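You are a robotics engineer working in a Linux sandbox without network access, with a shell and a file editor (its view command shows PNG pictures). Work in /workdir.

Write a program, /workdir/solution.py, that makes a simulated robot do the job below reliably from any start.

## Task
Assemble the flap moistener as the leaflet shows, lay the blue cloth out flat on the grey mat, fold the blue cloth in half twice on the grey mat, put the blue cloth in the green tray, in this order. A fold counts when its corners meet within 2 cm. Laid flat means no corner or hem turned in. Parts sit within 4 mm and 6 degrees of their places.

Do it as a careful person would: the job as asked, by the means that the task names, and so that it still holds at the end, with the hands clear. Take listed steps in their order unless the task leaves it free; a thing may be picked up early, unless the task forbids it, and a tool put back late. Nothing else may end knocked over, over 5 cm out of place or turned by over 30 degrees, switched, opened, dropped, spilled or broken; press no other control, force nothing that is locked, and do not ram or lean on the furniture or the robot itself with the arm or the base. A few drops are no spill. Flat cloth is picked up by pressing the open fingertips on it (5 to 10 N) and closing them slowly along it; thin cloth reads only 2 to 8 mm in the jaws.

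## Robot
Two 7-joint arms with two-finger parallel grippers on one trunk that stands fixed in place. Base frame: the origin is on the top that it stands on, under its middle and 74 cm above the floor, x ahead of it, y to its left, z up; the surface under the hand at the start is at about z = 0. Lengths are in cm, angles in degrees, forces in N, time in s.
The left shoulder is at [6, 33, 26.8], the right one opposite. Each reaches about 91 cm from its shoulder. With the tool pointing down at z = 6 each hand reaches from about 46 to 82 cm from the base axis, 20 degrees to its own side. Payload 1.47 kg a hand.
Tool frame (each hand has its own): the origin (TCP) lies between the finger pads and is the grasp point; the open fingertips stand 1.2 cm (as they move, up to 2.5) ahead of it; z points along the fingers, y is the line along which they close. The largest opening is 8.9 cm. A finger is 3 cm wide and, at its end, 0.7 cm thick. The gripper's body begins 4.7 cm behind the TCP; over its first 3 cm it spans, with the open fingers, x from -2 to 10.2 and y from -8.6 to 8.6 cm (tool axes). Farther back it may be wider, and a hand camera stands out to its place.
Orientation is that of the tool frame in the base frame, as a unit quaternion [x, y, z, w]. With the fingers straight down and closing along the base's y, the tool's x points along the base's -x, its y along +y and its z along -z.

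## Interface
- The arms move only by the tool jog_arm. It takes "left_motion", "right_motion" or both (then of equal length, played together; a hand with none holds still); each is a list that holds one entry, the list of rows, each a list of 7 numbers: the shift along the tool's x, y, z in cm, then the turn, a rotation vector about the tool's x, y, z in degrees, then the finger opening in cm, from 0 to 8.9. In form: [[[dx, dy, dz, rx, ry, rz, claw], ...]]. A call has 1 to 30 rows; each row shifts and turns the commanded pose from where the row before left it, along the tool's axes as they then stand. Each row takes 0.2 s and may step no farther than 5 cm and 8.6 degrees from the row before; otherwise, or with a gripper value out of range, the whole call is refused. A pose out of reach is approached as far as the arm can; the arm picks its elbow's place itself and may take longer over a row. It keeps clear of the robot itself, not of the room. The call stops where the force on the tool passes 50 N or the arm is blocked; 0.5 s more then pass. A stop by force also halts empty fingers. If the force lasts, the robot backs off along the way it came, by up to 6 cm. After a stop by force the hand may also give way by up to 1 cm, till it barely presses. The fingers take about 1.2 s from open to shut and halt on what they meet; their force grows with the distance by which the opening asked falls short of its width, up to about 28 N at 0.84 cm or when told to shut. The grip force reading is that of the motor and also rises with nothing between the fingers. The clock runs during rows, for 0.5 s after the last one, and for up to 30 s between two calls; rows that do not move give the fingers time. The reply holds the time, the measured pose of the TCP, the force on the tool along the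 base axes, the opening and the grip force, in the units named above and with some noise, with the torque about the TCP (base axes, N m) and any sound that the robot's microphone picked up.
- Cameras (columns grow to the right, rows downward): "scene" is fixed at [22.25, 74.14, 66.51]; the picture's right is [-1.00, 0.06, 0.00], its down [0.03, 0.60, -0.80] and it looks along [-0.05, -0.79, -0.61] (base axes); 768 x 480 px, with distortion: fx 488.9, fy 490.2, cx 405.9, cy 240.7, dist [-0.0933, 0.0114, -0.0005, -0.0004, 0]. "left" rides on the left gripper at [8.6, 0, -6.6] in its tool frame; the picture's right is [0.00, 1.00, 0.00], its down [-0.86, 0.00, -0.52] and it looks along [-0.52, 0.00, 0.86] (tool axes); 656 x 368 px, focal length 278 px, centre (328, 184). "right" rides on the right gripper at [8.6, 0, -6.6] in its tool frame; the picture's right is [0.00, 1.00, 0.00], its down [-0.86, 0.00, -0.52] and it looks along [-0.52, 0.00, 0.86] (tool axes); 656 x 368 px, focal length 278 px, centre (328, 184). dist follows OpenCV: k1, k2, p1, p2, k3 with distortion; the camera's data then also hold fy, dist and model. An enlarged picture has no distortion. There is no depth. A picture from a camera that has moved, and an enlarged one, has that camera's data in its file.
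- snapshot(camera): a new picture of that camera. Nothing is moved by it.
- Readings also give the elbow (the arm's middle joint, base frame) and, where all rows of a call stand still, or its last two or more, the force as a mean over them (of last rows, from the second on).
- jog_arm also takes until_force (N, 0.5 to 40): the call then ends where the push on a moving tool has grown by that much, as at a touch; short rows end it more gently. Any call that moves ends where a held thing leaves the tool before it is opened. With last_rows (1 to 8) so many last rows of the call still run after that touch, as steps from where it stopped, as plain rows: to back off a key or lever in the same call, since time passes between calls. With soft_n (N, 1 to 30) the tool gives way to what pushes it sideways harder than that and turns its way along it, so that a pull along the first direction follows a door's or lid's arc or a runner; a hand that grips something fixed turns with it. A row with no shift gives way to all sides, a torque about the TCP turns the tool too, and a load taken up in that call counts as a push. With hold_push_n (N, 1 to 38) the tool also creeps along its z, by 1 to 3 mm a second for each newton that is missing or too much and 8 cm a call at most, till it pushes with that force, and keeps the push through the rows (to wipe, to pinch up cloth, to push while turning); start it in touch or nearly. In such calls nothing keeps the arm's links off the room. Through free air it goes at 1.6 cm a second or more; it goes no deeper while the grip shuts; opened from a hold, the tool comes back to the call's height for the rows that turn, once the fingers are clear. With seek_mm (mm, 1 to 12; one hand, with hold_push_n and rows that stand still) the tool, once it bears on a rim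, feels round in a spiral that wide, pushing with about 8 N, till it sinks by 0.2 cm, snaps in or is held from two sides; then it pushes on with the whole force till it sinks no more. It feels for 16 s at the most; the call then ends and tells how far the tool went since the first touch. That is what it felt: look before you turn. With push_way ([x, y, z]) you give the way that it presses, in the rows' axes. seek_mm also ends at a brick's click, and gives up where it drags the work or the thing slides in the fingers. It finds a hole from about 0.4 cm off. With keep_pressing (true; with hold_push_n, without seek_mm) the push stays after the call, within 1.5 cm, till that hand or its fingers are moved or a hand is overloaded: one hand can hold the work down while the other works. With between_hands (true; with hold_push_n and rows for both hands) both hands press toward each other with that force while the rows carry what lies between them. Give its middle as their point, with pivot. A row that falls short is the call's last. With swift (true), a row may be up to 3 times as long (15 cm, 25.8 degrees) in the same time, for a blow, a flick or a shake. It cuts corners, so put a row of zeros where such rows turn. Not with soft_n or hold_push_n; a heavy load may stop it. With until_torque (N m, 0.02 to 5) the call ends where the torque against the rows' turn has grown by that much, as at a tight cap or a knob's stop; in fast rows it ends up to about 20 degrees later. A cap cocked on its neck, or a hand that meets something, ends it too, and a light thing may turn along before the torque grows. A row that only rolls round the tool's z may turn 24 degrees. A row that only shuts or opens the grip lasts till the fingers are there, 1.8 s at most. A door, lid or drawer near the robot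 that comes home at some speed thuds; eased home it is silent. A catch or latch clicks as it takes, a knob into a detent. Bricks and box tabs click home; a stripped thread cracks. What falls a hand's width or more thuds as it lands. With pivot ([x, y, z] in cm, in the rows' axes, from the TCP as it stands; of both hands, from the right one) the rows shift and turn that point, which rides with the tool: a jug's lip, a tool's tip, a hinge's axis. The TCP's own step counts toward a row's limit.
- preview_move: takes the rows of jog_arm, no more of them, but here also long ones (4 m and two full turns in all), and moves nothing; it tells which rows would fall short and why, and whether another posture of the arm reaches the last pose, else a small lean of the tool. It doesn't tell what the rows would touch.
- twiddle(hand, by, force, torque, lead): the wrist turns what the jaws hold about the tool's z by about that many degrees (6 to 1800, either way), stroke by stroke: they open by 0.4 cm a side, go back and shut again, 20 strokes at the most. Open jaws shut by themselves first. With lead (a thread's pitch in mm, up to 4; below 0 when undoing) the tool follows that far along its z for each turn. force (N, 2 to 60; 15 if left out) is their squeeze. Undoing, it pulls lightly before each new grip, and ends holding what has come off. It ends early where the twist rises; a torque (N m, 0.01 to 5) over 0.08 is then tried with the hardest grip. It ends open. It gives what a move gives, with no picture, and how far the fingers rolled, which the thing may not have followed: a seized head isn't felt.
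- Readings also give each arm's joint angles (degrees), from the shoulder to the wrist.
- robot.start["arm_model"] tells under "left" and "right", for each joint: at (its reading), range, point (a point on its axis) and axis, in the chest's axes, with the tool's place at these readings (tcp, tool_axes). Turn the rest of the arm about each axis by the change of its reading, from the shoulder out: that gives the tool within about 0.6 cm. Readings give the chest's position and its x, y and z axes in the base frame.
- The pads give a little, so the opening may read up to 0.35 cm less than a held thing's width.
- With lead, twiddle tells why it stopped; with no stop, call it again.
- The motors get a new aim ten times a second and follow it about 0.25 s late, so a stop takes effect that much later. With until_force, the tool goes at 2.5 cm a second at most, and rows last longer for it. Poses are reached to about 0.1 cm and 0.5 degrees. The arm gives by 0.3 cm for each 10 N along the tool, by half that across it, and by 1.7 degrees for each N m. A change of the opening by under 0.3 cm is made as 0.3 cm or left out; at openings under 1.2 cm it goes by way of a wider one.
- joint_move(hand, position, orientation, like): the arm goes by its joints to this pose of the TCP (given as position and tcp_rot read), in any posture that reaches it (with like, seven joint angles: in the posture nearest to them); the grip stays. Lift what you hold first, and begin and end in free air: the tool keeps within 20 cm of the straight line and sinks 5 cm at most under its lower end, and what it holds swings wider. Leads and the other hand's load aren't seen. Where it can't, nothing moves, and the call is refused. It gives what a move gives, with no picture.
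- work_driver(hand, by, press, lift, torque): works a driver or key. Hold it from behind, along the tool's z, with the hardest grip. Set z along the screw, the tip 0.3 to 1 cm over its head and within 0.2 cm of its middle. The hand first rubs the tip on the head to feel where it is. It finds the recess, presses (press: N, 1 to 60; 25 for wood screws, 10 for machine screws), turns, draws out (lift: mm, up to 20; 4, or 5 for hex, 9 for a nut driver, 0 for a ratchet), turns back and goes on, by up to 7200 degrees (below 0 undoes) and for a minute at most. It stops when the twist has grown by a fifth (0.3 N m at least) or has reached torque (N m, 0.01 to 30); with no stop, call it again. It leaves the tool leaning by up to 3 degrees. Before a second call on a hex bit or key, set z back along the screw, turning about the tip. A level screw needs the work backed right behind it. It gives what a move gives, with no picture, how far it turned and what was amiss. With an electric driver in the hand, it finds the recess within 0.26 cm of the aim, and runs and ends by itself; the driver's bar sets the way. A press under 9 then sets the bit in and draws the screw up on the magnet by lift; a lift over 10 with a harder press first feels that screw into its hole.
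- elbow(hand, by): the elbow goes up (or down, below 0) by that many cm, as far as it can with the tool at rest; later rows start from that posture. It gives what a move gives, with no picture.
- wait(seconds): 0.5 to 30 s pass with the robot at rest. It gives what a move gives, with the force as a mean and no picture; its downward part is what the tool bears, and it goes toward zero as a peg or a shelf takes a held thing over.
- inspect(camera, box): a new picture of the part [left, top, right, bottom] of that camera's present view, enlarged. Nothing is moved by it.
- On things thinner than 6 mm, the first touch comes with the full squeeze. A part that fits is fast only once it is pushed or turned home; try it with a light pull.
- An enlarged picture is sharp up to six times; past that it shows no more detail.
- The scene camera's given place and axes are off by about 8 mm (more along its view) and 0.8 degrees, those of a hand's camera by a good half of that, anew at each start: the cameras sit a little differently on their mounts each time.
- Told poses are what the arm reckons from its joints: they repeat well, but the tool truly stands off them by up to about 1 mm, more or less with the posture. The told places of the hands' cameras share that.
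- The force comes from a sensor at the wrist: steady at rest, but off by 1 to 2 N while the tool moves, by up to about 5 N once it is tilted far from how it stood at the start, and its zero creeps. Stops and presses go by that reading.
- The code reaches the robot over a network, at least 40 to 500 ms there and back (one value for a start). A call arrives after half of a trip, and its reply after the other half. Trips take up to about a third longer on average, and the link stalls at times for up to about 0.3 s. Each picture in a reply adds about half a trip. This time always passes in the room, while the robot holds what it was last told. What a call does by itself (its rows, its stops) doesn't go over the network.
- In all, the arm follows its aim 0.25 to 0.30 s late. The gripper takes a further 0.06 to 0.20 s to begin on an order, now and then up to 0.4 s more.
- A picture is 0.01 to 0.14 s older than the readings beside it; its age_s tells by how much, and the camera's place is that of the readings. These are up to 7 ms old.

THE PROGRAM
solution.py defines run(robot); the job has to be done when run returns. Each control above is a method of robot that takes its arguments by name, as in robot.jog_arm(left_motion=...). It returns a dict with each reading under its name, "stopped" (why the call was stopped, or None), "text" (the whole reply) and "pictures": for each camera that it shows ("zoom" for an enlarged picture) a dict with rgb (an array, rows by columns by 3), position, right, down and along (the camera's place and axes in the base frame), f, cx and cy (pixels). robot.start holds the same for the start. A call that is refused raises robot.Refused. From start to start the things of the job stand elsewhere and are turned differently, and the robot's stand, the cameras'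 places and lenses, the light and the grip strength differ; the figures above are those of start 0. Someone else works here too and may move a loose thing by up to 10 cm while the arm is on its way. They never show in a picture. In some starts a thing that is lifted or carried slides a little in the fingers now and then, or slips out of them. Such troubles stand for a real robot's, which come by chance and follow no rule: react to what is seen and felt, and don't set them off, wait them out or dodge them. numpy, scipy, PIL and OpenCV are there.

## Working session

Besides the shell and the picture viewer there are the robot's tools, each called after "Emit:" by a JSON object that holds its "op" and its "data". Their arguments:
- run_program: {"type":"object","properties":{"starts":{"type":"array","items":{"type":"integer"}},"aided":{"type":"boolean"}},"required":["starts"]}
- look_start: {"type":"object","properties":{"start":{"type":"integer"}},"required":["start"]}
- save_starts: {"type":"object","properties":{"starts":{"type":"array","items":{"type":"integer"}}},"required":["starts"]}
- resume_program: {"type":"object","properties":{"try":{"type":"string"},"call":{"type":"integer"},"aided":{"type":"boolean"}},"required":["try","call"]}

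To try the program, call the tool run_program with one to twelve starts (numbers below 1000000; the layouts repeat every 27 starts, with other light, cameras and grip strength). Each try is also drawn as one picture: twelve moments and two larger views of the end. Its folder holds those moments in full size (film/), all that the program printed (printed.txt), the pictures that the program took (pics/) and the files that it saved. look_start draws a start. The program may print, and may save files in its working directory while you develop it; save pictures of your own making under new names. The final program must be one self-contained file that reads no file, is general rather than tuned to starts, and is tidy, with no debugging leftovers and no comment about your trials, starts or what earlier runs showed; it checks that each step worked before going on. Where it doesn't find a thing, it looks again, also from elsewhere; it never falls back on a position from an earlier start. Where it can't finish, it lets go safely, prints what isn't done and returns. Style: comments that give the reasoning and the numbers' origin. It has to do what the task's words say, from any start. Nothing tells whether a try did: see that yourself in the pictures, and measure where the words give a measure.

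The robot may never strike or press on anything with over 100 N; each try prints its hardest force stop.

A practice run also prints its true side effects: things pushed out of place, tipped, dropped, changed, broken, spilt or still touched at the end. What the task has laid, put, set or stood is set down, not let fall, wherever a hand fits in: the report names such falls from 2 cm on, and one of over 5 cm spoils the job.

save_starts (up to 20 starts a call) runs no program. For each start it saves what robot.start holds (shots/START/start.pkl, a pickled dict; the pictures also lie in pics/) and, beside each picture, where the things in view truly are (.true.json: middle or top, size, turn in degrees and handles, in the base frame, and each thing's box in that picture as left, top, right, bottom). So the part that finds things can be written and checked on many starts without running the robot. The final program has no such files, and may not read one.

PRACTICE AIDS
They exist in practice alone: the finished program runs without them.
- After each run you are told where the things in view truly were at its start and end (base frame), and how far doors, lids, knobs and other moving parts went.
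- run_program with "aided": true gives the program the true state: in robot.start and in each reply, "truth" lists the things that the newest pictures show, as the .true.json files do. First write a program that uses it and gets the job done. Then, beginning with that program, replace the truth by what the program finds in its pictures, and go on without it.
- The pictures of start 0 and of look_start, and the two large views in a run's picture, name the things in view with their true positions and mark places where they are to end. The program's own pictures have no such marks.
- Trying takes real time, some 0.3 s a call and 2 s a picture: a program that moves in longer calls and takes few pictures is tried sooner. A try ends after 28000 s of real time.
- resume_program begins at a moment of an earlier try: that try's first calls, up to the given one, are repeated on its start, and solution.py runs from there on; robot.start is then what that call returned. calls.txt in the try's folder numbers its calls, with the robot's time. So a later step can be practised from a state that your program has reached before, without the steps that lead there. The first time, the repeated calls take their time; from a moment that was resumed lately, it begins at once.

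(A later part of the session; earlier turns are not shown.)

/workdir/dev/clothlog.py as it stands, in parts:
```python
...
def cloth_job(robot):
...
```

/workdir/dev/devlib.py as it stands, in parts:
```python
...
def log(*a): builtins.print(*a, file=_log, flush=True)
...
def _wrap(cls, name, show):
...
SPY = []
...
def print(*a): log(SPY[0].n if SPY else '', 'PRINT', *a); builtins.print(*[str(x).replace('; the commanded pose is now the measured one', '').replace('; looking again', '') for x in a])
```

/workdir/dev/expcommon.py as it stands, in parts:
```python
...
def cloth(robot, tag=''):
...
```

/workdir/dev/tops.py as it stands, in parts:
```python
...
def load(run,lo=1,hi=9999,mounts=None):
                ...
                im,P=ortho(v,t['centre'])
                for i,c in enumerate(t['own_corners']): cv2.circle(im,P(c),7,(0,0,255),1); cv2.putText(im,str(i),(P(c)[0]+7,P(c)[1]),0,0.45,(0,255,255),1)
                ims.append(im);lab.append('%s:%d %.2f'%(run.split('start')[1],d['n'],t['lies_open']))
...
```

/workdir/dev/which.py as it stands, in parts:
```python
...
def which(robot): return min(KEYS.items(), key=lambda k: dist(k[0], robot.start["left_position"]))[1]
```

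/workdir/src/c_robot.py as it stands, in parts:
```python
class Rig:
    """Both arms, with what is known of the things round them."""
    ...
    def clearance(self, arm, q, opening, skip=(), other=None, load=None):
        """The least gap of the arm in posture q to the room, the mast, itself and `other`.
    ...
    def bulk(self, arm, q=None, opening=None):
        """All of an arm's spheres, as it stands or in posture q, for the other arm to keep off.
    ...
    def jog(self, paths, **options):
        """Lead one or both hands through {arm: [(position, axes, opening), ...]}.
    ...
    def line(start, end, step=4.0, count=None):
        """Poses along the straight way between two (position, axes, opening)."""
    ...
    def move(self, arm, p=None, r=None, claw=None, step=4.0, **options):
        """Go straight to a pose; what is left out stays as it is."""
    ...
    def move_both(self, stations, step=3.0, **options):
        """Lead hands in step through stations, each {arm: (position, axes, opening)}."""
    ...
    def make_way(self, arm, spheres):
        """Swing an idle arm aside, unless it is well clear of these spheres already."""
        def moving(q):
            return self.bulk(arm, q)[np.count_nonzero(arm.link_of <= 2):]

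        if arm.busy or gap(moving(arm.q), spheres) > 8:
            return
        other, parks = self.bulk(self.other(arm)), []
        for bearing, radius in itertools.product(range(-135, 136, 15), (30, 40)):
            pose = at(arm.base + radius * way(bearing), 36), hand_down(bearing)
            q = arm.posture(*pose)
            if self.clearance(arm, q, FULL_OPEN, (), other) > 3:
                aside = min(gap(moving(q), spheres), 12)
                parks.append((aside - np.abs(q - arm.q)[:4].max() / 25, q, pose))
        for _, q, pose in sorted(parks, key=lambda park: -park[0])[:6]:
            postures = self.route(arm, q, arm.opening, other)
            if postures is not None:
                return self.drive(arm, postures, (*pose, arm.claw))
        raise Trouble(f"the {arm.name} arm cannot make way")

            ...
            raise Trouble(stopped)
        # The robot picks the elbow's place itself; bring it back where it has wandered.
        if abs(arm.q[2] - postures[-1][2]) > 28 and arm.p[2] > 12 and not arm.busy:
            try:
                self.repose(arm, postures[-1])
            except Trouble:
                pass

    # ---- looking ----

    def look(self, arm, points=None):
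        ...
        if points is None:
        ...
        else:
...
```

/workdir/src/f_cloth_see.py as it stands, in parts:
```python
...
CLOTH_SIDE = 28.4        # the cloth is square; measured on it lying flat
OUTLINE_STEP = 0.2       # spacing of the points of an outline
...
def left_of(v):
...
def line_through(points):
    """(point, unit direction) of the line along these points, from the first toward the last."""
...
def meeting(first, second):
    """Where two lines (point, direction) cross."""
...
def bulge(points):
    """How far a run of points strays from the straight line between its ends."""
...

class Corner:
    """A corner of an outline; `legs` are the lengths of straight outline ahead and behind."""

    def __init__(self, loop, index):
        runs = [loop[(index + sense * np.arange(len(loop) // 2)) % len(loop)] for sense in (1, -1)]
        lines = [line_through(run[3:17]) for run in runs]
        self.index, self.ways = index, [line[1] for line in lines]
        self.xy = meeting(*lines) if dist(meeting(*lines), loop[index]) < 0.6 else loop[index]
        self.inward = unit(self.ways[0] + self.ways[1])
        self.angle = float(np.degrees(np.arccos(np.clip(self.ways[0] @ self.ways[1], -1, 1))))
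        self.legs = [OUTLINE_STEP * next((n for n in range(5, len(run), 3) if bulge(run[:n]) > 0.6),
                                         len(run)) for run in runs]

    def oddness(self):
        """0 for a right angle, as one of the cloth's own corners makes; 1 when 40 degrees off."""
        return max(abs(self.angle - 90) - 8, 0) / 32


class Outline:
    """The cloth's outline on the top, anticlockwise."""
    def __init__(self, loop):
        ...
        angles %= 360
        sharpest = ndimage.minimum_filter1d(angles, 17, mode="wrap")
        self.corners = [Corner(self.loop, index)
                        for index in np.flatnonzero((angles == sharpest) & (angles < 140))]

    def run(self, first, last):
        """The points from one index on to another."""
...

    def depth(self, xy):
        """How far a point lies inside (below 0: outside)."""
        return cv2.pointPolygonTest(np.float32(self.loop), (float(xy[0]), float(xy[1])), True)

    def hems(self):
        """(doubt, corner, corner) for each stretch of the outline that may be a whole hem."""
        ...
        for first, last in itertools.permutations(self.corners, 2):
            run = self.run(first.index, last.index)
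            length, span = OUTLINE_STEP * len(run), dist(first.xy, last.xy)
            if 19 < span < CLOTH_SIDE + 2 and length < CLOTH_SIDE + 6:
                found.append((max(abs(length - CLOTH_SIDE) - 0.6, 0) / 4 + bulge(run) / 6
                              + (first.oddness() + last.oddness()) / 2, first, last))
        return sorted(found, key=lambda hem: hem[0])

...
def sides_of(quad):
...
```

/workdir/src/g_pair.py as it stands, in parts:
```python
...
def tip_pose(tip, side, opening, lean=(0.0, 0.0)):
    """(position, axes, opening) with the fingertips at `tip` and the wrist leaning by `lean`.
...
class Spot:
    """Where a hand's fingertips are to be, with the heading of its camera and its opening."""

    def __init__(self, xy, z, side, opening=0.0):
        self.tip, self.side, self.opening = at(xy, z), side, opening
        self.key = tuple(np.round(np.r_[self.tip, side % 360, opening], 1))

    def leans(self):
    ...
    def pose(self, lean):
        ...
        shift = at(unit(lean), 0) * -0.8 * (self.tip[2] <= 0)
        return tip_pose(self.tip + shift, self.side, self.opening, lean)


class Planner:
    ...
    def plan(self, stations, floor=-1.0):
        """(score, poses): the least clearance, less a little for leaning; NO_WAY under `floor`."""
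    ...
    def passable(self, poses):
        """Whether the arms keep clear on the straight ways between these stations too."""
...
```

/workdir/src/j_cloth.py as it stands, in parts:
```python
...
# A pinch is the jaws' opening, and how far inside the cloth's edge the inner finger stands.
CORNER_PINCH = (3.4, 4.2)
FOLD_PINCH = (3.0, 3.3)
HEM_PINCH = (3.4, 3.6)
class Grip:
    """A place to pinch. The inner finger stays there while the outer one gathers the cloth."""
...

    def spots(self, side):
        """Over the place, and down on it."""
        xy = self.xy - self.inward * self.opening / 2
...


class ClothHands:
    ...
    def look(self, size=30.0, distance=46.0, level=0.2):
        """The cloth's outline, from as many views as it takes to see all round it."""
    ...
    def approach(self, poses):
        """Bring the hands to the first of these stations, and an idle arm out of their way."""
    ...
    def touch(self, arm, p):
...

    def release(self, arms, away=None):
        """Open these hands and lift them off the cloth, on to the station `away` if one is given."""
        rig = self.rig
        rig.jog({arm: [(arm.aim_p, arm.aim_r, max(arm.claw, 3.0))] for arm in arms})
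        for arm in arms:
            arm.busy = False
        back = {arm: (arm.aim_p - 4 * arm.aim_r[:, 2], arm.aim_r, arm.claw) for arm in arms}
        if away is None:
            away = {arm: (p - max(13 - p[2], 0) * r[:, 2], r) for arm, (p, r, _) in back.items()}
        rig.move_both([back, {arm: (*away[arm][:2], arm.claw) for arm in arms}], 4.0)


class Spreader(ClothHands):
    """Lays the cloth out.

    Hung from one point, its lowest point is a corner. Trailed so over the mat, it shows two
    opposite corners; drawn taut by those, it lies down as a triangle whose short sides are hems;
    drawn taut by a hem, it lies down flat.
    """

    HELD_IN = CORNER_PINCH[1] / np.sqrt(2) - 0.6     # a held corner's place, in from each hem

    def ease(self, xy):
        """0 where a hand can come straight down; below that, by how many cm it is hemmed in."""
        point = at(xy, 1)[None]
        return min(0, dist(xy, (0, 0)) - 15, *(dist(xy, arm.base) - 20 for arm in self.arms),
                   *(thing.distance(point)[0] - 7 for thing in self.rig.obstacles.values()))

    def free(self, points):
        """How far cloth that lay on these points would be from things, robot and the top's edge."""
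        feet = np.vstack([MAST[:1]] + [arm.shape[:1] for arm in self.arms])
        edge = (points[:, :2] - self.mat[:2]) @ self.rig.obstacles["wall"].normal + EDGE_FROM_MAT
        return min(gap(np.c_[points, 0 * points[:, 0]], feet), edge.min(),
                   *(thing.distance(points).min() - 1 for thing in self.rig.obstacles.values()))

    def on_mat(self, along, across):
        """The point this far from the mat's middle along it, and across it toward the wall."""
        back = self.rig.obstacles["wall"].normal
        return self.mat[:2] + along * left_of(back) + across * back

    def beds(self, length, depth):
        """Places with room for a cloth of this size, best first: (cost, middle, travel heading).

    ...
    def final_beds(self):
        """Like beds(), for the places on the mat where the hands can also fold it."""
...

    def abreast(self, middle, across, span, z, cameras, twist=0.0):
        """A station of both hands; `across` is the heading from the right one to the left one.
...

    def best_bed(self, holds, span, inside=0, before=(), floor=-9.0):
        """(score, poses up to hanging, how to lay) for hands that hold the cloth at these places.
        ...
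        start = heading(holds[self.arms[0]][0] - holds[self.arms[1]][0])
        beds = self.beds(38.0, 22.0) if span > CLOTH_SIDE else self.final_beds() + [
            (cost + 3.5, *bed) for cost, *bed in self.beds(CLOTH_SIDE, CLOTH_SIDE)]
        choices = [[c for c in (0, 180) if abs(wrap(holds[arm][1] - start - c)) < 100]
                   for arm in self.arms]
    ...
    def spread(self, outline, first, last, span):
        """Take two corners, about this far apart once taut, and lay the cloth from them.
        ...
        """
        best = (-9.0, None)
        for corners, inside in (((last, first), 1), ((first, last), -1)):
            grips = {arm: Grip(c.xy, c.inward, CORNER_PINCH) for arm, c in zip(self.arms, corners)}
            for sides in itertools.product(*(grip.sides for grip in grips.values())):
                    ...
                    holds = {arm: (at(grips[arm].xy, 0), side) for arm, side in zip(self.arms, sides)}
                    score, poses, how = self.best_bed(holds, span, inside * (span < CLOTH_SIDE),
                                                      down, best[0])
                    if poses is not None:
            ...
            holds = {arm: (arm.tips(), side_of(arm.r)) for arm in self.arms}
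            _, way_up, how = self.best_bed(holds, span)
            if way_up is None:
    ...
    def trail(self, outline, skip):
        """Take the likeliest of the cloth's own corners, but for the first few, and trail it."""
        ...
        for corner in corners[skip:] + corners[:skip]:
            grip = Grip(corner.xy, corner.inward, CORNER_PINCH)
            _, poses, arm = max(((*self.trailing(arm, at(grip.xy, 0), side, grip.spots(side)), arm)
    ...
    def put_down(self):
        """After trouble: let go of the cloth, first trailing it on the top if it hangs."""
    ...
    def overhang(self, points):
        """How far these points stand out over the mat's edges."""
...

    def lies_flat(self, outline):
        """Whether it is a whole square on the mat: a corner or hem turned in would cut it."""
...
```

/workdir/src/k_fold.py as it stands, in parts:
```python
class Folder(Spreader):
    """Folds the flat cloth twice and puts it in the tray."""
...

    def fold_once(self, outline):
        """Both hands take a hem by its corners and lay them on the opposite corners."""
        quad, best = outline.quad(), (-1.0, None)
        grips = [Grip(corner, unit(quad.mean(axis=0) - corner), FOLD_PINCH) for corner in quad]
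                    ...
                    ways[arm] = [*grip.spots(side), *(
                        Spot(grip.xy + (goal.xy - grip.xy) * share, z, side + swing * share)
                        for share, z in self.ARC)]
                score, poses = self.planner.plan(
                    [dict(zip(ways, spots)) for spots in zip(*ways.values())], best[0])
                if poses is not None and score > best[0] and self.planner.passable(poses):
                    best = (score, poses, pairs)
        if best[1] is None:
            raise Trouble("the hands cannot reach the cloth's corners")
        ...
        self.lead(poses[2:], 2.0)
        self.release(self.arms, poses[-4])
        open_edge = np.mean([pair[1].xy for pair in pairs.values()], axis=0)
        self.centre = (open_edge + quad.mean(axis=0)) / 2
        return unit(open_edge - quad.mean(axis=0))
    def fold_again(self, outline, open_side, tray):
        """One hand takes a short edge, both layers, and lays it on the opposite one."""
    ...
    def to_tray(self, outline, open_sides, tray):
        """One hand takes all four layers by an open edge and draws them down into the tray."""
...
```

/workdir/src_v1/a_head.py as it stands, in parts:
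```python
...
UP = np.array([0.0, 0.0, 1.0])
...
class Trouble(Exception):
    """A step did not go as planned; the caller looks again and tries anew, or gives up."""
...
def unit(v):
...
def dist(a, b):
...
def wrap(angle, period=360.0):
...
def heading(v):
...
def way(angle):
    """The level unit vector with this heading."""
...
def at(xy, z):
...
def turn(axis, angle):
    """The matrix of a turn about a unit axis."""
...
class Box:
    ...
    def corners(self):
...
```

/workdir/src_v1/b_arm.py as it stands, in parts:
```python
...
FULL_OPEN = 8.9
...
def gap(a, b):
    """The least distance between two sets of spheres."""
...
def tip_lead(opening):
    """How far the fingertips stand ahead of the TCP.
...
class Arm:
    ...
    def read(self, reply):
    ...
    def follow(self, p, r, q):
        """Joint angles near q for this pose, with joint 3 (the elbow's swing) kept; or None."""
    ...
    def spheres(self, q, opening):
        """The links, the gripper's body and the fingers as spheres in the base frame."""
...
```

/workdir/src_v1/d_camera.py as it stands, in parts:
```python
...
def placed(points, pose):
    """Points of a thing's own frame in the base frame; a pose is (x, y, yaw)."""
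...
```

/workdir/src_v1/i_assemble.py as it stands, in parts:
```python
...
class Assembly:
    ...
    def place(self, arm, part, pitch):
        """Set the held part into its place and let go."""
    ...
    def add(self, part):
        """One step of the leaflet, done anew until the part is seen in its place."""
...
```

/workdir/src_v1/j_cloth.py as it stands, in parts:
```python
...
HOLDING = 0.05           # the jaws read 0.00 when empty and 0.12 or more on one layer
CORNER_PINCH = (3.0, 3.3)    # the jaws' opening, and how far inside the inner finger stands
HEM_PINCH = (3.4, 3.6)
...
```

```bash
cd /workdir/dev && cat > chk7.py <<'EOF'
from tops import *
rb=type('R',(),{})(); rb.start=pickle.load(open('/workdir/shots/1/start.pkl','rb')); rig=Rig(rb); L,R=rig.arms.values()
def show(a,qa,b,qb,o=0.2):
    la,body,f=a.spheres(np.array(qa,float),o); lb=b.spheres(np.array(qb,float),8)[0]
    A=np.vstack([la,body]); lab=list(a.link_of)+['b%d'%i for i in range(len(body))]
    d=np.linalg.norm(A[:,None,:3]-lb[None,:,:3],axis=2)-A[:,None,3]-lb[None,:,3]
    seen=set()
    for k in np.argsort(d,axis=None)[:60]:
        i,j=np.unravel_index(k,d.shape); key=(lab[i],b.link_of[j])
        if key not in seen: seen.add(key); print(key,round(d[i,j],1),A[i,:3].round(0),lb[j,:3].round(0))
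    print()
show(R,[63,20,11,106,-5,53,-95],L,[-30,-14,0,110,0,84,0])
show(L,[63,32,12,97,12,50,71],R,[-43,-34,0,126,0,88,0])
EOF
python3 chk7.py; grep -h "would meet" ../runs/02[03]*/spy.txt ../runs/01[89]*/spy.txt | cut -c1-260 | head
```

```text
('b13', np.int64(2)) 2.8 [14. 21. 21.] [ 9. 27. 27.]
('b14', np.int64(2)) 4.3 [17. 20. 24.] [ 9. 27. 27.]
('b9', np.int64(2)) 6.2 [23. 22. 24.] [ 9. 27. 27.]
(np.int64(6), np.int64(2)) 6.2 [22. 19. 28.] [ 9. 27. 27.]
('b11', np.int64(2)) 6.3 [22. 20. 27.] [ 9. 27. 27.]
('b13', np.int64(1)) 7.3 [14. 21. 21.] [ 6. 33. 20.]
('b4', np.int64(2)) 7.7 [22. 18. 24.] [ 9. 27. 27.]
('b13', np.int64(0)) 7.7 [14. 21. 21.] [ 6. 33. 16.]
('b8', np.int64(2)) 8.2 [23. 23. 21.] [ 9. 27. 27.]
('b10', np.int64(2)) 8.9 [22. 20. 21.] [ 9. 27. 27.]

('b12', np.int64(2)) 2.1 [ 17. -25.  21.] [ 10. -28.  27.]
(np.int64(6), np.int64(2)) 3.9 [ 22. -24.  24.] [ 10. -28.  27.]
('b11', np.int64(2)) 4.2 [ 22. -24.  23.] [ 10. -28.  27.]
('b9', np.int64(2)) 4.8 [ 21. -27.  19.] [ 10. -28.  27.]
('b4', np.int64(2)) 5.6 [ 21. -23.  19.] [ 10. -28.  27.]
('b12', np.int64(1)) 5.9 [ 17. -25.  21.] [  6. -33.  20.]
('b12', np.int64(0)) 6.3 [ 17. -25.  21.] [  6. -33.  16.]
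('b8', np.int64(2)) 7.2 [ 21. -28.  17.] [ 10. -28.  27.]
('b10', np.int64(2)) 7.5 [ 20. -25.  17.] [ 10. -28.  27.]
('b9', np.int64(0)) 7.7 [ 21. -27.  19.] [  6. -33.  16.]
('b9', np.int64(1)) 7.7 [ 21. -27.  19.] [  6. -33.  20.]
('b8', np.int64(0)) 7.8 [ 21. -28.  17.] [  6. -33.  16.]
('b7', np.int64(0)) 8.2 [ 20. -29.  15.] [  6. -33.  16.]
('b8', np.int64(1)) 8.2 [ 21. -28.  17.] [  6. -33.  16.]

126 716 348.2 jog_arm {} L4 p[17.25, 33.5, 3.39] f[0.0, -0.9, -0.3] o3.19 q[0, -29, 27, 179, 1, 53, 63] R4 p[16.35, 9.82, 5.37] f[-0.2, 0.4, -0.1] o3.15 q[59, 12, 16, 134, -6, 33, -53] left hand out of reach, approached as far as the arm can: row 1 (row 1: the
96 570 243.1 jog_arm {} R15 p[5.83, 12.73, 18.1] f[0.7, 0.9, 0.0] o8.83 q[66, 0, 24, 124, 0, 55, 45] right hand out of reach, approached as far as the arm can: row 2 (row 2: the arm would meet the other arm; short by 0.9 cm and 0.0 degrees)
60 365 167.7 jog_arm {} L4 p[17.58, 33.32, 3.72] f[0.2, 0.0, 0.0] o3.24 q[5, -22, -7, 174, -4, 55, 47] R4 p[16.29, 10.64, 5.29] f[0.2, -0.3, -0.5] o3.17 q[65, 13, 11, 133, -4, 34, -55] left hand out of reach, approached as far as the arm can: row 1 (row 1: the
80 438 192.0 jog_arm {} L15 p[6.42, -10.7, 13.98] f[0.3, 0.2, -0.2] o3.17 q[66, 9, 28, 120, -15, 63, 18] left hand out of reach, approached as far as the arm can: row 2 (row 2: the arm would meet the other arm; short by 2.5 cm and 3.0 degrees)
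81 443 195.0 jog_arm {} L13 p[6.4, -10.72, 13.98] f[0.3, 0.2, -0.1] o3.17 q[66, 9, 28, 120, -15, 63, 18] left hand out of reach, approached as far as the arm can: row 1 (row 1: the arm would meet the other arm; short by 4.0 cm and 4.0 degrees)
58 240 121.6 jog_arm {} L24 p[5.56, -5.07, 6.78] f[1.5, -1.8, 0.6] o0.32 q[75, 6, 10, 137, 10, 47, 33] R24 p[25.68, -26.54, 5.58] f[-0.9, 1.3, 0.0] o0.24 q[13, -35, 12, 179, 4, 37, 64] left hand out of reach, approached as far as the arm can: row 22 (row 22: t
62 360 170.3 jog_arm {} L4 p[17.66, 31.83, 4.52] f[0.0, 0.1, -0.1] o3.17 q[-14, -30, -1, 178, 14, 57, 18] R4 p[39.7, 30.74, 5.17] f[-0.3, 0.1, 0.6] o3.2 q[63, 70, -2, 35, 2, 74, 106] left hand out of reach, approached as far as the arm can: row 1 (row 1: the a
63 362 171.4 jog_arm {} L13 p[17.66, 31.83, 4.52] f[0.2, 0.0, 0.0] o3.17 q[-14, -30, -1, 178, 14, 57, 18] left hand out of reach, approached as far as the arm can: row 1 (row 1: the arm would meet the robot's body; short by 2.5 cm and 0.0 degrees)
77 450 212.0 jog_arm {} L25 p[15.51, 28.67, 5.11] f[0.2, -0.2, -0.2] o0.0 q[0, -36, 33, 177, 19, 63, 50] R25 p[42.09, 29.31, 4.21] f[-0.1, 0.1, 0.1] o0.24 q[58, 58, 0, 61, 6, 52, 97] left hand out of reach, approached as far as the arm can: row 24 (row 24: the
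101 554 263.1 jog_arm {} L4 p[17.35, 30.78, 3.09] f[-0.5, 0.3, 2.2] o3.28 q[-5, -21, 14, 175, 10, 53, 44] R4 p[40.98, 30.19, 5.07] f[-0.3, 0.0, 0.5] o3.2 q[67, 54, -13, 68, 24, 47, 91] left hand out of reach, approached as far as the arm can: row 1 (row 1: the
```

```bash
cd /workdir && cp -r src src_v2 && python3 - <<'EOF'
import re
def sub(path, old, new, count=1):
    s = open(path).read(); assert s.count(old) >= 1, (path, old[:50]); open(path, 'w').write(s.replace(old, new, count))

# --- parking takes the shoulder into account; escape from a tight place
sub('src/c_robot.py', '''        def moving(q):
            return self.bulk(arm, q)[np.count_nonzero(arm.link_of <= 2):]

        if arm.busy or gap(moving(arm.q), spheres) > 8:
            return
''', '''        def aside(q, enough):
            """The shoulder cannot get far, but its bulge can be turned away."""
            _, shoulder, rest = np.split(self.bulk(arm, q), np.searchsorted(arm.link_of, (2, 3)))
            return min(gap(rest, spheres), enough) + 3 * min(gap(shoulder[1:], spheres) - 2, 0)

        if arm.busy or aside(arm.q, 8) == 8:
            return
''')
sub('src/c_robot.py', '''                aside = min(gap(moving(q), spheres), 12)
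                parks.append((aside - np.abs(q - arm.q)[:4].max() / 25, q, pose))
''', '''                parks.append((aside(q, 12) - np.abs(q - arm.q)[:4].max() / 30, q, pose))
''')
sub('src/c_robot.py', '''    # ---- looking ----
''', '''    def withdraw(self, arm, height=12.0):
        """Take a hand up and out of a tight place, by short steps toward more room."""
        other = self.bulk(self.other(arm))
        steps = [3 * UP] + [at(way(angle) * 3, rise) for rise in (3, 0) for angle in range(0, 360, 45)]

        def room(p):
            return min(self.clearance(arm, arm.follow(p, arm.r, arm.q), arm.claw, (), other), 2.0)

        for _ in range(10):
            if arm.p[2] > height and room(arm.p) > 1:
                return
            step = max(steps, key=lambda step: room(arm.p + step) + step[2] / 5)
            try:
                self.move(arm, arm.p + step, arm.r, until_force=8)
            except Trouble:
                steps = [other_step for other_step in steps if other_step is not step]

    # ---- looking ----
''')

# --- corners whose tip is turned in
sub('src/f_cloth_see.py', '''    """A corner of an outline; `legs` are the lengths of straight outline ahead and behind."""

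    def __init__(self, loop, index):
        runs = [loop[(index + sense * np.arange(len(loop) // 2)) % len(loop)] for sense in (1, -1)]
        lines = [line_through(run[3:17]) for run in runs]
        self.index, self.ways = index, [line[1] for line in lines]
        self.xy = meeting(*lines) if dist(meeting(*lines), loop[index]) < 0.6 else loop[index]
''', '''    """A corner of an outline; `legs` are the lengths of straight outline ahead and behind.

    Where its tip is curled, `xy` is where its sides would meet and `cut` is how much is missing.
    """

    def __init__(self, loop, index):
        runs = [loop[(index + sense * np.arange(len(loop) // 2)) % len(loop)] for sense in (1, -1)]
        lines, self.xy = [line_through(run[3:17]) for run in runs], loop[index]
        for first, last, near in ((3, 17, 0.6), (22, 50, 4.5)):
            sides = [line_through(run[first:last]) for run in runs]
            if (max(bulge(run[first:last]) for run in runs) < 0.35
                    and dist(meeting(*sides), loop[index]) < near
                    and (first < 10 or (abs(sides[0][1] @ sides[1][1]) < 0.35
                                        and depth_in(loop, meeting(*sides)) < 0.3))):
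                lines, self.xy = sides, meeting(*sides)
        self.index, self.ways = index, [line[1] for line in lines]
        self.cut = max(-depth_in(loop, self.xy), 0.0)
''')
sub('src/f_cloth_see.py', '''class Corner:''', '''def depth_in(loop, xy):
    """How far a point lies inside a loop (below 0: outside)."""
    return cv2.pointPolygonTest(np.float32(loop), (float(xy[0]), float(xy[1])), True)


class Corner:''')
sub('src/f_cloth_see.py', '''    def depth(self, xy):
        """How far a point lies inside (below 0: outside)."""
        return cv2.pointPolygonTest(np.float32(self.loop), (float(xy[0]), float(xy[1])), True)
''', '''    def depth(self, xy):
        return depth_in(self.loop, xy)
''')
sub('src/f_cloth_see.py', '''        self.corners = [Corner(self.loop, index)
                        for index in np.flatnonzero((angles == sharpest) & (angles < 140))]
''', '''        self.corners = []
        for index in np.flatnonzero((angles == sharpest) & (angles < 145)):
            corner = Corner(self.loop, index)
            if all(dist(corner.xy, other.xy) > 1 for other in self.corners):
                self.corners.append(corner)
''')
sub('src/f_cloth_see.py', '''            run = self.run(first.index, last.index)
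            length, span = OUTLINE_STEP * len(run), dist(first.xy, last.xy)
            if 19 < span < CLOTH_SIDE + 2 and length < CLOTH_SIDE + 6:
                found.append((max(abs(length - CLOTH_SIDE) - 0.6, 0) / 4 + bulge(run) / 6
                              + (first.oddness() + last.oddness()) / 2, first, last))
''', '''            run = np.vstack([first.xy, self.run(first.index, last.index)[22:-22], last.xy])
            length = np.linalg.norm(np.diff(run, axis=0), axis=1).sum()
            if len(run) > 2 and 19 < dist(first.xy, last.xy) < CLOTH_SIDE + 2 and length < CLOTH_SIDE + 6:
                found.append((max(abs(length - CLOTH_SIDE) - 0.6, 0) / 4 + bulge(run) / 6
                              + (first.oddness() + last.oddness()) / 2
                              + (first.cut + last.cut) / 10, first, last))
''')
EOF
cd dev && cat > t_hems.py <<'EOF'
from tops import *
# every saved cloth outline: which hems are proposed, and are they true ones?
import glob
ok=bad=none=0
for f in sorted(glob.glob('/workdir/runs/02[0379]*/outs.pkl')+glob.glob('/workdir/runs/03*/outs.pkl')):
    fh=open(f,'rb')
    while True:
        try: o=pickle.load(fh)
        except EOFError: break
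        if len(o['loop'])<50: continue
        O=Outline(o['loop']); K=np.array(o['truth']['own_corners'])[:,:2]; sh=O.area/CLOTH_SIDE**2
        if sh<0.33: continue
        out=[]
        for d,a,b in O.hems()[:3]:
            i,j=[int(np.argmin(np.linalg.norm(K-c.xy,axis=1))) for c in (a,b)]; e=max(dist(K[i],a.xy),dist(K[j],b.xy))
            # best assignment
            e=min(max(dist(K[i],a.xy),dist(K[(i+s)%4],b.xy)) for i in range(4) for s in (1,-1))
            out.append('%.2f:%s'%(d,'ok' if e<4 else 'X%.0f'%e))
        print(f.split('/')[3][1:].replace('_start',':'),o['n'],'%.2f'%sh,*out,end=' | ')
EOF
python3 t_hems.py
```

```text
20:11 48 0.71 0.20:ok 0.94:ok 1.02:X10 | 20:11 93 0.54 1.11:ok 1.57:X15 1.85:X14 | 20:11 113 0.68 0.29:X10 0.44:ok 0.99:ok | 20:13 44 0.41 0.96:ok 1.60:ok 1.77:ok | 20:14 48 0.47 0.32:X13 0.69:ok | 20:14 99 0.49 0.53:ok 1.04:ok | 20:14 118 0.90 0.24:ok 0.24:ok 0.96:ok | 20:23 47 0.41 1.19:ok 1.22:ok 1.25:ok | 20:23 63 0.89 0.25:ok 0.45:ok 0.68:ok | 20:25 65 0.52 0.61:X17 0.73:ok 0.82:X17 | 20:3 46 0.34 1.27:X11 2.04:X11 2.06:X12 | 20:3 70 0.35 0.96:ok 1.30:X14 2.05:X8 | 20:3 88 0.71 0.27:ok 1.01:ok 2.14:ok | 20:3 107 0.97 0.18:ok 0.23:ok 0.32:ok | 20:5 48 0.54 0.65:ok 0.98:ok 2.44:X5 | 20:5 66 1.00 0.09:ok 0.13:ok 0.19:ok | 20:5 83 1.02 0.16:ok 0.25:ok 0.26:ok | 20:5 105 1.01 0.17:ok 0.27:ok 0.38:ok | 23:1 36 0.68 0.86:X12 1.61:X12 1.77:X10 | 23:1 52 0.56 0.42:ok 0.47:ok | 23:1 72 0.69 0.31:ok 1.09:ok 1.14:X9 | 23:1 94 0.95 0.46:ok 0.79:ok 1.22:ok | 23:1 106 0.49 1.11:X11 1.30:X10 1.39:X11 | 23:1 121 0.51 1.05:X11 1.25:X12 1.67:X6 | 23:11 37 0.64 0.67:X11 1.54:X10 | 23:11 54 0.40 0.93:ok 1.07:ok 1.28:ok | 23:11 70 0.97 0.28:ok 0.31:ok 0.41:ok | 23:11 88 0.95 0.30:ok 0.30:ok 0.39:ok | 23:11 106 0.98 0.26:ok 0.27:ok 0.45:ok | 23:11 124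 0.97 0.34:ok 0.46:ok 0.59:ok | 23:13 38 0.61 0.64:X15 1.36:X8 | 23:13 55 0.49 0.46:ok 0.96:ok 1.39:X14 | 23:13 78 0.90 0.36:ok 0.52:ok 1.26:ok | 23:13 95 0.94 0.63:ok 0.71:ok 0.95:ok | 23:13 111 0.97 0.20:ok 0.28:ok 1.36:ok | 23:13 127 0.97 0.31:ok 0.35:ok 0.41:ok | 23:14 37 0.65 1.20:X10 2.26:X10 | 23:14 53 0.54 0.68:ok 0.82:ok 2.06:X6 | 23:14 69 0.96 0.06:ok 0.25:ok 0.29:ok | 23:14 95 0.40 0.85:X9 1.84:X9 2.76:ok | 23:14 111 0.43 0.75:ok 1.21:X14 1.79:X4 | 23:14 128 0.80 0.37:ok 0.47:ok 1.90:ok | 23:20 38 0.59 1.48:X8 | 23:20 55 0.53 0.23:ok 0.78:ok | 23:20 74 0.38 1.51:ok 1.73:X10 2.32:ok | 23:20 85 0.51 0.31:X11 1.43:X11 1.73:X6 | 23:20 103 0.55 0.81:X8 0.83:X7 1.37:ok | 23:20 120 0.68 0.56:X10 0.66:ok 1.25:ok | 23:23 37 0.63 1.48:X9 1.82:X11 1.83:X9 | 23:23 53 0.46 0.69:ok 0.73:ok | 23:23 72 0.35 0.81:X5 1.27:X5 1.86:X4 | 23:23 83 0.43 1.11:X12 1.77:X9 2.78:ok | 23:23 96 0.42 0.76:X6 1.49:X6 2.62:X6 | 23:23 116 0.48 1.37:ok 1.61:ok | 23:3 44 0.65 1.05:X12 1.54:X10 | 23:3 60 0.39 0.92:ok 1.11:ok 1.49:ok | 23:3 81 0.69 0.52:ok 0.91:ok 1.67:X6 | 23:5 37 0.65 0.90:X5 | 23:5 62 0.69 0.35:ok 0.94:ok 1.01:X17 | 23:5 89 0.95 1.78:X6 2.10:X6 | 23:5 102 0.35 0.60:X5 1.22:X9 1.68:X9 | 23:5 122 0.45 0.52:ok 0.81:ok 1.48:ok | 23:5 140 0.72 0.72:X4 0.97:ok 1.07:X5 | 23:9 37 0.54 1.65:ok 1.80:ok | 23:9 66 0.52 1.10:ok 1.53:X8 1.77:X4 | 23:9 86 0.80 1.84:ok 2.35:ok 2.68:ok | 23:9 99 0.42 1.03:X5 2.15:ok 2.35:ok | 23:9 115 0.42 0.87:ok 1.14:ok 1.88:X19 | 
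```

```bash
cd /workdir && python3 - <<'EOF'
def sub(path, old, new, count=1):
    s = open(path).read(); assert s.count(old) >= 1, (path, old[:50]); open(path, 'w').write(s.replace(old, new, count))
def cut(path, start, end, new):
    s = open(path).read(); a = s.index(start); b = s.index(end, a) if end else len(s); open(path, 'w').write(s[:a] + new + s[b:])
J = 'src/j_cloth.py'
sub(J, "CORNER_PINCH = (3.4, 4.2)", "CORNER_PINCH = (3.0, 3.3)")
sub(J, '''    def spots(self, side):
        """Over the place, and down on it."""''', '''    @classmethod
    def on(cls, corner):
        """A pinch creases the cloth for good, so it takes no more of a corner than it must."""
        return cls(corner.xy + corner.inward * max(corner.cut - 1.0, 0), corner.inward, CORNER_PINCH)

    def spots(self, side):
        """Over the place, and down on it."""''')
sub(J, "grips = {arm: Grip(c.xy, c.inward, CORNER_PINCH) for arm, c in zip(self.arms, corners)}", "grips = dict(zip(self.arms, map(Grip.on, corners)))")
sub(J, "grip = Grip(corner.xy, corner.inward, CORNER_PINCH)", "grip = Grip.on(corner)")
sub(J, "HELD_IN = CORNER_PINCH[1] / np.sqrt(2) - 0.6 ", "HELD_IN = CORNER_PINCH[1] / np.sqrt(2) ")

cut(J, '    def release(self, arms, away=None):', 'class Spreader(ClothHands):', '''    def release(self, arms, away=None):
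        """Open these hands and lift them off the cloth, on to the station `away` if one is given."""
        rig = self.rig
        rig.jog({arm: [(arm.aim_p, arm.aim_r, max(arm.claw, 3.0))] for arm in arms})
        for arm in arms:
            arm.busy = False
        back = {arm: (arm.aim_p - 4 * arm.aim_r[:, 2], arm.aim_r, arm.claw) for arm in arms}
        try:
            rig.move_both([back] + [{arm: (*away[arm][:2], arm.claw) for arm in arms}] * bool(away), 4.0)
        except Trouble:
            pass
        for arm in arms:
            rig.withdraw(arm, 6.0)

    def one_hand(self, ways, floor=-1.5):
        """(arm, poses, index) for the best of these (cost, spots) with either hand, or None."""
        best = (floor, None)
        for index, (cost, spots) in enumerate(ways):
            for arm in self.arms:
                score, poses = self.planner.plan([{arm: spot} for spot in spots], best[0] + cost)
                if poses is not None and score - cost > best[0] and self.planner.passable(poses):
                    best = (score - cost, (arm, poses, index))
        return best[1]

    def stroke(self, edge, inward, depth):
        """Smooth a curled corner: one fingertip holds the cloth `depth` inside it, and the other
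        brushes outward over it as the jaws open. False if no hand gets there."""
        narrow = 1.2
        found = self.one_hand([(0, [Spot(edge + inward * (depth - opening / 2), z, side, opening)
                                    for z, opening in ((7, narrow), (0, narrow), (0, FULL_OPEN),
                                                       (7, FULL_OPEN))])
                               for side in (heading(inward) + 90, heading(inward) - 90)])
        if found is None:
            return False
        arm, poses, _ = found
        self.approach(poses)
        # Leaning by 3 degrees puts the push on the holding finger; else the cloth slides along.
        p, r = poses[1][arm][0], turn(at(left_of(inward), 0), STROKE_LEAN) @ poses[1][arm][1]
        self.rig.move(arm, p + 1.5 * UP, r)
        self.touch(arm, p)
        start, outward = arm.aim_p, r[:, 1] * -np.sign(r[:2, 1] @ inward)
        self.rig.jog({arm: [(start + outward * (opening - narrow) / 2
                             + r[:, 2] * (tip_lead(narrow) - tip_lead(opening)), r, opening)
                            for opening in (narrow, *np.linspace(narrow, FULL_OPEN, 12), FULL_OPEN)]},
                     hold_push_n=4)
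        self.release([arm], poses[-1])
        return True

    def slide(self, outline, goal):
        """Slide the flat cloth to (x, y, turn): the open fingertips press on it near the edge
        that leads, so that they draw most of it rather than push it."""
        quad = outline.quad()
        middle, swing = quad.mean(axis=0), wrap(goal[2] - heading(quad[1] - quad[0]), 90)
        onward, ways = unit(goal[:2] - middle), []
        ahead = next(s for s in np.arange(18, -1, -0.5) if s == 0 or min(
            outline.depth(middle + onward * s + left_of(onward) * aside) for aside in (-5, 5)) > 1.5)
        for back, side in itertools.product((0, 2, 4, 7), (0, 180)):
            ways.append((back / 5, [
                Spot(middle + (goal[:2] - middle) * s + way(heading(onward) + swing * s) * (ahead - back),
                     z, heading(onward) + side + swing * s, FULL_OPEN)
                for s, z in ((0, 7), (0, 0), (1, 0), (1, 7))]))
        found = self.one_hand(ways, -2.0)
        if found is None:
            raise Trouble("no hand can slide the cloth onto the mat")
        arm, poses, _ = found
        self.approach(poses)
        (p, r, _), (end, end_r, _) = poses[1][arm], poses[2][arm]
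        self.rig.move(arm, p + 1.5 * UP, r)
        self.touch(arm, p)
        here = (arm.aim_p, arm.aim_r, FULL_OPEN)
        self.rig.jog({arm: [here] + self.rig.line(here, (end + arm.aim_p - p, end_r, FULL_OPEN), 1.0)},
                     hold_push_n=4)
        self.centre = np.array(goal[:2])
        self.release([arm], poses[-1])


STROKE_LEAN = 3.0


''')

cut(J, '    def beds(self, length, depth):', '    def abreast(', '''    def room_for(self, middle, toward, length, depth):
        marks = np.linspace(-0.5, 0.5, 11)
        cover = np.array([(x * depth, y * length, 0.5) for x in marks for y in marks])
        return self.free(placed(cover, (*middle, toward)))

    def beds(self, by_hem):
        """Places to lay the square or the triangle, best first: (cost, middle, travel heading).

        The hands' next work will be at its corners, so those have to be easy to get at.
        """
        length, depth = (CLOTH_SIDE, CLOTH_SIDE) if by_hem else (38.0, 22.0)
        beds, home = [], self.home()
        for u, v, toward in itertools.product(range(-12, 13, 3), range(-9, 19, 3),
                                              range(0, 360, 90 if by_hem else 45)):
            middle, toward = self.on_mat(u, v), self.mat[2] + toward
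            ahead, aside = way(toward) * (depth / 2 - 2), way(toward + 90) * (length / 2 - 2)
            corners = [middle + a * ahead + b * aside * (a > 0 or by_hem)
                       for a in (1, -1) for b in (1, -1)]
            if self.room_for(middle, toward, length, depth) > 2.5:
                beds.append((dist(middle, home) / 20 - sum(map(self.ease, corners)) / 3, middle, toward))
        return sorted(beds, key=lambda bed: bed[0])[:60]

    def home(self):
        """The place on the mat where the hands can best fold the cloth."""
        places = []
        for u, v in itertools.product(np.linspace(-9, 9, 13), np.linspace(-3, 3, 7)):
            middle = self.on_mat(u, v)
            cramps = [self.ease(middle + way(self.mat[2] + angle) * 17) for angle in range(45, 360, 90)]
            room = min(self.room_for(middle, self.mat[2], CLOTH_SIDE, CLOTH_SIDE), 2.0)
            places.append((np.linalg.norm(cramps) / 4 - 2 * room + abs(v) / 10 + abs(u) / 30, middle))
        return min(places, key=lambda place: place[0])[1]

''')
sub(J, '''        beds = self.beds(38.0, 22.0) if span > CLOTH_SIDE else self.final_beds() + [
            (cost + 3.5, *bed) for cost, *bed in self.beds(CLOTH_SIDE, CLOTH_SIDE)]
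''', '')
sub(J, "def best_bed(self, holds, span, inside=0, before=(), floor=-9.0):", "def best_bed(self, beds, holds, span, inside=0, before=(), floor=-9.0):")
sub(J, '''        best = (-9.0, None)
        for corners, inside in (((last, first), 1), ((first, last), -1)):''', '''        best, beds = (-9.0, None), self.beds(span < CLOTH_SIDE)
        for corners, inside in (((last, first), 1), ((first, last), -1)):''')
sub(J, '''self.best_bed(holds, span, inside * (span < CLOTH_SIDE),
                                                      down, best[0])''', '''self.best_bed(
                        beds, holds, span, inside * (span < CLOTH_SIDE), down, best[0])''')
sub(J, "_, way_up, how = self.best_bed(holds, span)", "_, way_up, how = self.best_bed(self.beds(span < CLOTH_SIDE), holds, span)")
sub(J, "return min(0, dist(xy, (0, 0)) - 15, *(dist(xy, arm.base) - 20 for arm in self.arms),", "return min(0, dist(xy, (0, 0)) - 17, *(dist(xy, arm.base) - 22 for arm in self.arms),")
cut(J, '    def lies_flat(self, outline):', None, '''    def smooth(self, outline, least):
        """Stroke the corners of which more than `least` is missing; False if none was stroked."""
        quad, done = outline.quad(), False
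        for corner in quad:
            cut, diagonal = -outline.depth(corner), unit(quad.mean(axis=0) - corner)
            # A flap's tip lies mirrored in its crease, and the stroke has to begin beyond it.
            crease = outline.loop[np.linalg.norm(outline.loop - corner, axis=1).argmin()]
            inward = unit(diagonal + unit(crease - corner) * np.clip(cut - 1.5, 0, 2))
            if cut > least:
                done |= self.stroke(corner, inward, max(2 * cut + 3.2, 6.5))
        return done

    def lay_flat(self):
        """Spread the cloth until it lies flat on the mat; returns its outline."""
        widest, stuck, strokes, slides = 0.0, 0, 0, 0
        for attempt in range(ROUNDS):
            try:
                outline = self.look()
                share, quad = outline.area / CLOTH_SIDE ** 2, outline.quad()
                if share > 0.9 and np.abs(sides_of(quad) - CLOTH_SIDE).max() < 1.5:
                    # Open but for its corners. A flat corner shows up to 0.6 short.
                    strokes += 1
                    if strokes < 5 and self.smooth(outline, 0.9 if strokes > 1 else 0.65):
                        continue
                    if min(map(outline.depth, quad)) > -1.2 and share > 0.97:
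                        home = np.r_[self.home(), self.mat[2]]
                        if self.overhang(quad) < 1.0 and dist(quad.mean(axis=0), home[:2]) < 1.2 + slides:
                            return outline
                        slides += 1
                        self.slide(outline, home)
                        continue
                widest, stuck = (share, 0) if share > min(widest + 0.05, 0.8) else (widest, stuck + 1)
                ends, strokes, slides = outline.ends(), 0, 0
                if self.head is not None and dist(ends[0].xy, ends[1].xy) > 31:
                    pairs = [(*ends, 34.0)]
                elif self.head is None and share > 0.33 and stuck < 3:
                    pairs = [(a, b, 24.0) for doubt, a, b in outline.hems()[:4] if doubt < 1 + share]
                else:
                    pairs = []
                if any(self.spread(outline, *pair) for pair in pairs):
                    self.head = None
                else:
                    self.trail(outline, attempt // 4 % 2 * (self.head is None))
                    widest, stuck = 0.0, 0
            except Trouble as trouble:
                print(f"cloth: {trouble}; looking again")
                self.put_down()
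        raise Trouble("the cloth does not lie flat")


ROUNDS = 12
''')
EOF
cat dev/t_plan.py
```

```text
# offline: can the cloth steps be planned in every layout?
from t_feas import *
import time
np.set_printoptions(precision=1,suppress=True)
MATS={3:8,12:8,18:8}
def mat_of(s,T):
    if 'grey mat' in T: m=T['grey mat']; return np.array([*m['top'][:2],m['yaw']])
    if s in MATS: return np.array([13.6,-9,-45])
    return np.array([28.3,{0:9,4:24,7:19,16:19,17:14,19:19,21:19}[s],-90])
def square(c,yaw,a=CLOTH_SIDE,b=CLOTH_SIDE): return Outline(placed(np.array([[-a,-b,0],[a,-b,0],[a,b,0],[-a,b,0]])/2,(*c,yaw))[:,:2])
class Stop(Exception): pass
def setup(s):
    rig,T=start_rig(s); mat=mat_of(s,T); n=way(mat[2]+90); n=n*np.sign(n@(np.array(T['moistener leaflet']['centre'][:2])-mat[:2])); rig.obstacles['wall']=Wall(mat[:2]+48.5*n,n)
    for k in ('blue well','felt wick','white roller','steel collar','grey mat'): rig.obstacles.pop(k,None)
    f=T['moistener foot']; rig.obstacles['moistener foot']=Box(f['centre'],f['yaw'],11.2,8,7.2)
    if s%27!=6: rig.obstacles['shirts']=Box(mat[:2]+35*left_of(n),mat[2],20,24,7)
    return rig,T,mat,Folder(rig,mat,mat,[])
if __name__=='__main__':
  for s in map(int,sys.argv[1:]):
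    rig,T,mat,job=setup(s); t0=time.time(); k=np.array(T['blue cloth']['own_corners'])[:,:2]; out=str(s)
    def lap():
        global t0
        t=time.time()-t0; t0=time.time(); return ' (%.0fs)'%t
    g=Grip(k[1],unit(k[3]-k[1]),CORNER_PINCH); sc,poses,A=max(((*job.trailing(a,at(g.xy,0),sd,g.spots(sd)),a) for a in job.arms for sd in g.sides),key=lambda x:x[0])
    if poses is None: print(s,'no trail'); continue
    a,b=poses[-5][A][0][:2],poses[-1][A][0][:2]; out+=' trail %.1f %s %s>%s'%(sc,A.name[0],a,b)+lap()
    w=unit(b-a); l=left_of(w); o=Outline(np.array([a+2*w,a+7*w-5*l,b-5*w-5*l,b,b-5*w+5*l,a+7*w+5*l]))
    got=[]; job.pinch=lambda *a:None; job.lead=lambda *a:None; job.release=lambda *a:None; rig.make_way=lambda *a:None; rig.travel=lambda *a,**k:None
    bb=job.best_bed
    def spy(*a,**k):
        r=bb(*a,**k)
        if r[1] is not None: got.append((r[0],r[2],a[2] if len(a)>2 else 0))
        return r
    job.best_bed=spy
    def go(o,a,b,span):
        got.clear(); job.stretch=lambda x:span
        if not job.spread(o,a,b,span): return None
        sc,how,inside=got[-1]; return how[0],'%.1f %s>%d%s'%(sc,how[0][1],how[0][2]%360,' flip' if inside*wrap(how[1]-how[0][2])<0 else '')
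    r=go(o,*o.ends(),34.0)
    if r is None: print(out,'no chord'); continue
    bed=r[0]; out+=' chord '+r[1]+lap(); w,l=way(bed[2]),way(bed[2]+90); o=Outline(np.array([bed[1]+10*w+19*l,bed[1]+10*w-19*l,bed[1]-10*w]))
    rs=[go(o,a,b,24.0) for _,a,b in o.hems()]; out+=' hem %s'%[r and r[1] for r in rs]+lap()
    rs=[r for r in rs if r]
    if rs:
        bed=rs[0][0]; o=square(bed[1],bed[2])
        a,b=min(((a,b) for _,a,b in o.hems()),key=lambda ab:(ab[0].xy+ab[1].xy)@way(bed[2])); r=go(o,a,b,24.0); out+=' again %s'%(r and r[1])+lap()
        if r: bed=r[0]; o=square(bed[1],bed[2])
        try:
            a=job.fold_once(o); o=square(bed[1]+a*7,heading(a),14.2); out+=' f1>%d'%heading(a)
            b=job.fold_again(o,a,Box(T['green tray']['top'],0,21,21,2.2)); o=square(bed[1]+a*7+b*7,heading(a),14.2,14.2); out+=' f2>%d'%heading(b)
            t=rig.obstacles.pop('green tray',None) or Box(T['green tray']['top'],T['green tray']['yaw'],21,21,2.2); job.planner.known.clear(); job.to_tray(o,(a,b),t); out+=' tray'
        except Trouble as e: out+=' '+str(e)
    print(out+lap(),flush=True)
```

```bash
cd /workdir && python3 - <<'EOF'
def sub(path, old, new, count=1):
    s = open(path).read(); assert s.count(old) >= 1, (path, old[:50]); open(path, 'w').write(s.replace(old, new, count))
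G='src/g_pair.py'; K='src/k_fold.py'
sub(G, '''    def __init__(self, xy, z, side, opening=0.0):
        self.tip, self.side, self.opening = at(xy, z), side, opening
        self.key = tuple(np.round(np.r_[self.tip, side % 360, opening], 1))
''', '''    def __init__(self, xy, z, side, opening=0.0, lean=(0.0, 0.0)):
        self.tip, self.side, self.opening, self.lean = at(xy, z), side, opening, np.array(lean)
        self.key = tuple(np.round(np.r_[self.tip, side % 360, opening, lean], 1))
''')
sub(G, "return tip_pose(self.tip + shift, self.side, self.opening, lean)", "return tip_pose(self.tip + shift, self.side, self.opening, self.lean + lean)")
sub(K, '''                        Spot(grip.xy + (goal.xy - grip.xy) * share, z, side + swing * share)
                        for share, z in self.ARC)]
''', '''                        Spot(grip.xy + (goal.xy - goal.inward * self.BEYOND - grip.xy) * share, z,
                             side + swing * share, 0, -goal.inward * self.TILT * share ** 2)
                        for share, z in self.ARC)]
''')
sub(K, '''                if poses is not None and score > best[0] and self.planner.passable(poses):
                    best = (score, poses, pairs)
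''', '''                score += sum(self.ease(goal.xy) for _, goal in pairs.values()) / 3
                if poses is not None and score > best[0] and self.planner.passable(poses):
                    best = (score, poses, pairs)
''')
sub(K, "quad, best = outline.quad(), (-1.0, None)", "quad, best = outline.quad(), (-4.0, None)")
sub(K, "    def fold_once(self, outline):", "    BEYOND, TILT = 0.0, 0.0\n\n    def fold_once(self, outline):")
sub(K, '''        self.release(self.arms, poses[-4])
        open_edge''', '''        self.release(self.arms, poses[-4])
        self.goals = [goal for _, goal in pairs.values()]
        open_edge''')
EOF
cat > dev/exp17.py <<'EOF'
def corners(tag, goals=None):
    K = np.array(SPY[0].T['blue cloth']['own_corners'])
    if goals:
        for g in goals:
            c = g.xy - g.inward * FOLD_PINCH[1]; near = K[np.argsort(np.linalg.norm(K[:, :2] - c, axis=1))[:2]]
            log('  ##', tag, 'D %.1f' % dist(*near), *['(in %.1f as %.1f z %.1f)' % ((k[:2] - c) @ g.inward, (k[:2] - c) @ left_of(g.inward), k[2]) for k in near])
    else: log('  ##', tag, 'D %.1f xy %.1f' % (max(dist(a, b) for a in K for b in K), max(dist(a[:2], b[:2]) for a in K for b in K)), K[:, 2])
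_wrap(ClothHands, 'stroke', lambda s, a, r: '%s %.1f %s' % (a[0], a[2], r))
_wrap(ClothHands, 'slide', lambda s, a, r: '%s -> %s' % (a[0].centre, a[1]))
def run(robot):
    global FOLD_PINCH, HEM_PINCH
    s = which(robot)
    if s in (1, 5, 9, 14, 25): FOLD_PINCH = (2.4, 2.7)
    if s in (1, 5, 11, 13, 20): Folder.TILT = 35
    if s in (13, 11, 1, 3, 2): HEM_PINCH = (2.6, 2.8)
    log('variant', s, FOLD_PINCH, Folder.TILT, HEM_PINCH)
    rig, job, tray = cloth_job(robot)
    outline = job.lay_flat(); builtins.print('flat')
    a = job.fold_once(outline); outline = job.look(26, 36, 0.4); corners('fold1', job.goals)
    for g in job.goals: job.stroke(g.xy - g.inward * FOLD_PINCH[1], g.inward, 7.0)
    outline = job.look(26, 36, 0.4); corners('stroked', job.goals)
    b = job.fold_again(outline, a, tray); outline = job.look(16, 28, 0.7); corners('fold2')
    del rig.obstacles['tray']; job.planner.known.clear()
    job.to_tray(outline, (a, b), tray); outline = job.look(20, 30, 1.1); corners('tray'); builtins.print('done')
EOF
cd dev && sed -i 's/r\[2\],a\[2\] if len(a)>2 else 0/r[2],a[3] if len(a)>3 else 0/' t_plan.py && ./build.sh dev/clothlog.py dev/which.py dev/exp17.py dev/tail.py && (OMP_NUM_THREADS=1 timeout 500 python3 t_plan.py 5 20 9 & OMP_NUM_THREADS=1 timeout 500 python3 t_plan.py 3 25 6; wait)
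```

```text
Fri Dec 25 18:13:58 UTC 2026
3 trail 1.3 r [ 24.9 -24.3]>[24.9 15.7] (10s) chord 0.9 [26.3  3.7]>0 (1s) hem ['-1.3 [ 24.2 -11.1]>225', '-1.1 [ 24.2 -11.1]>135'] (4s) again -1.4 [ 24.2 -11.1]>135 (1s) f1>-135 f2>135 tray (4s)
5 trail 1.3 l [14.8  2.9]>[40.5 33.6] (1s) chord 0.6 [40.3 22. ]>270 (3s) hem ['0.4 [40.3 25. ]>0', '0.5 [40.3 25. ]>180'] (13s) again -0.3 [40.3 25. ]>180 (2s) f1>90 f2>179 tray (6s)
25 trail 1.3 r [ 24.9 -24.3]>[24.9 15.7] (2s) chord 1.3 [28.4 -6.9]>0 (1s) hem ['-0.1 [ 26.3 -13.2]>225', '0.3 [ 26.3 -13.2]>135'] (4s) again -0.3 [ 26.3 -13.2]>45 (1s) f1>-135 f2>-45 tray (5s)
6 trail 1.2 l [ 15.9 -14.5]>[29.6 23. ] (2s) chord -1.1 [20.2 19.3]>135 (1s) hem [None, None] (1s) (0s)
20 trail 1.5 l [34.3 -1. ]>[34.3 39. ] (2s) chord 1.0 [34.3 24. ]>45 (1s) hem ['0.9 [40.3 27. ]>0', None] (26s) again 0.9 [40.3 27. ]>180 (1s) f1>-179 f2>-90 tray (4s)
9 trail 1.6 l [16.1 -5.7]>[29.8 31.9] (0s) chord 1.8 [29.3  5. ]>0 (8s) hem ['0.9 [29.3  2. ]>270', '1.2 [29.3  2. ]>90'] (4s) again 1.3 [29.3  2. ]>90 (0s) f1>90 f2>-179 tray (3s)
```

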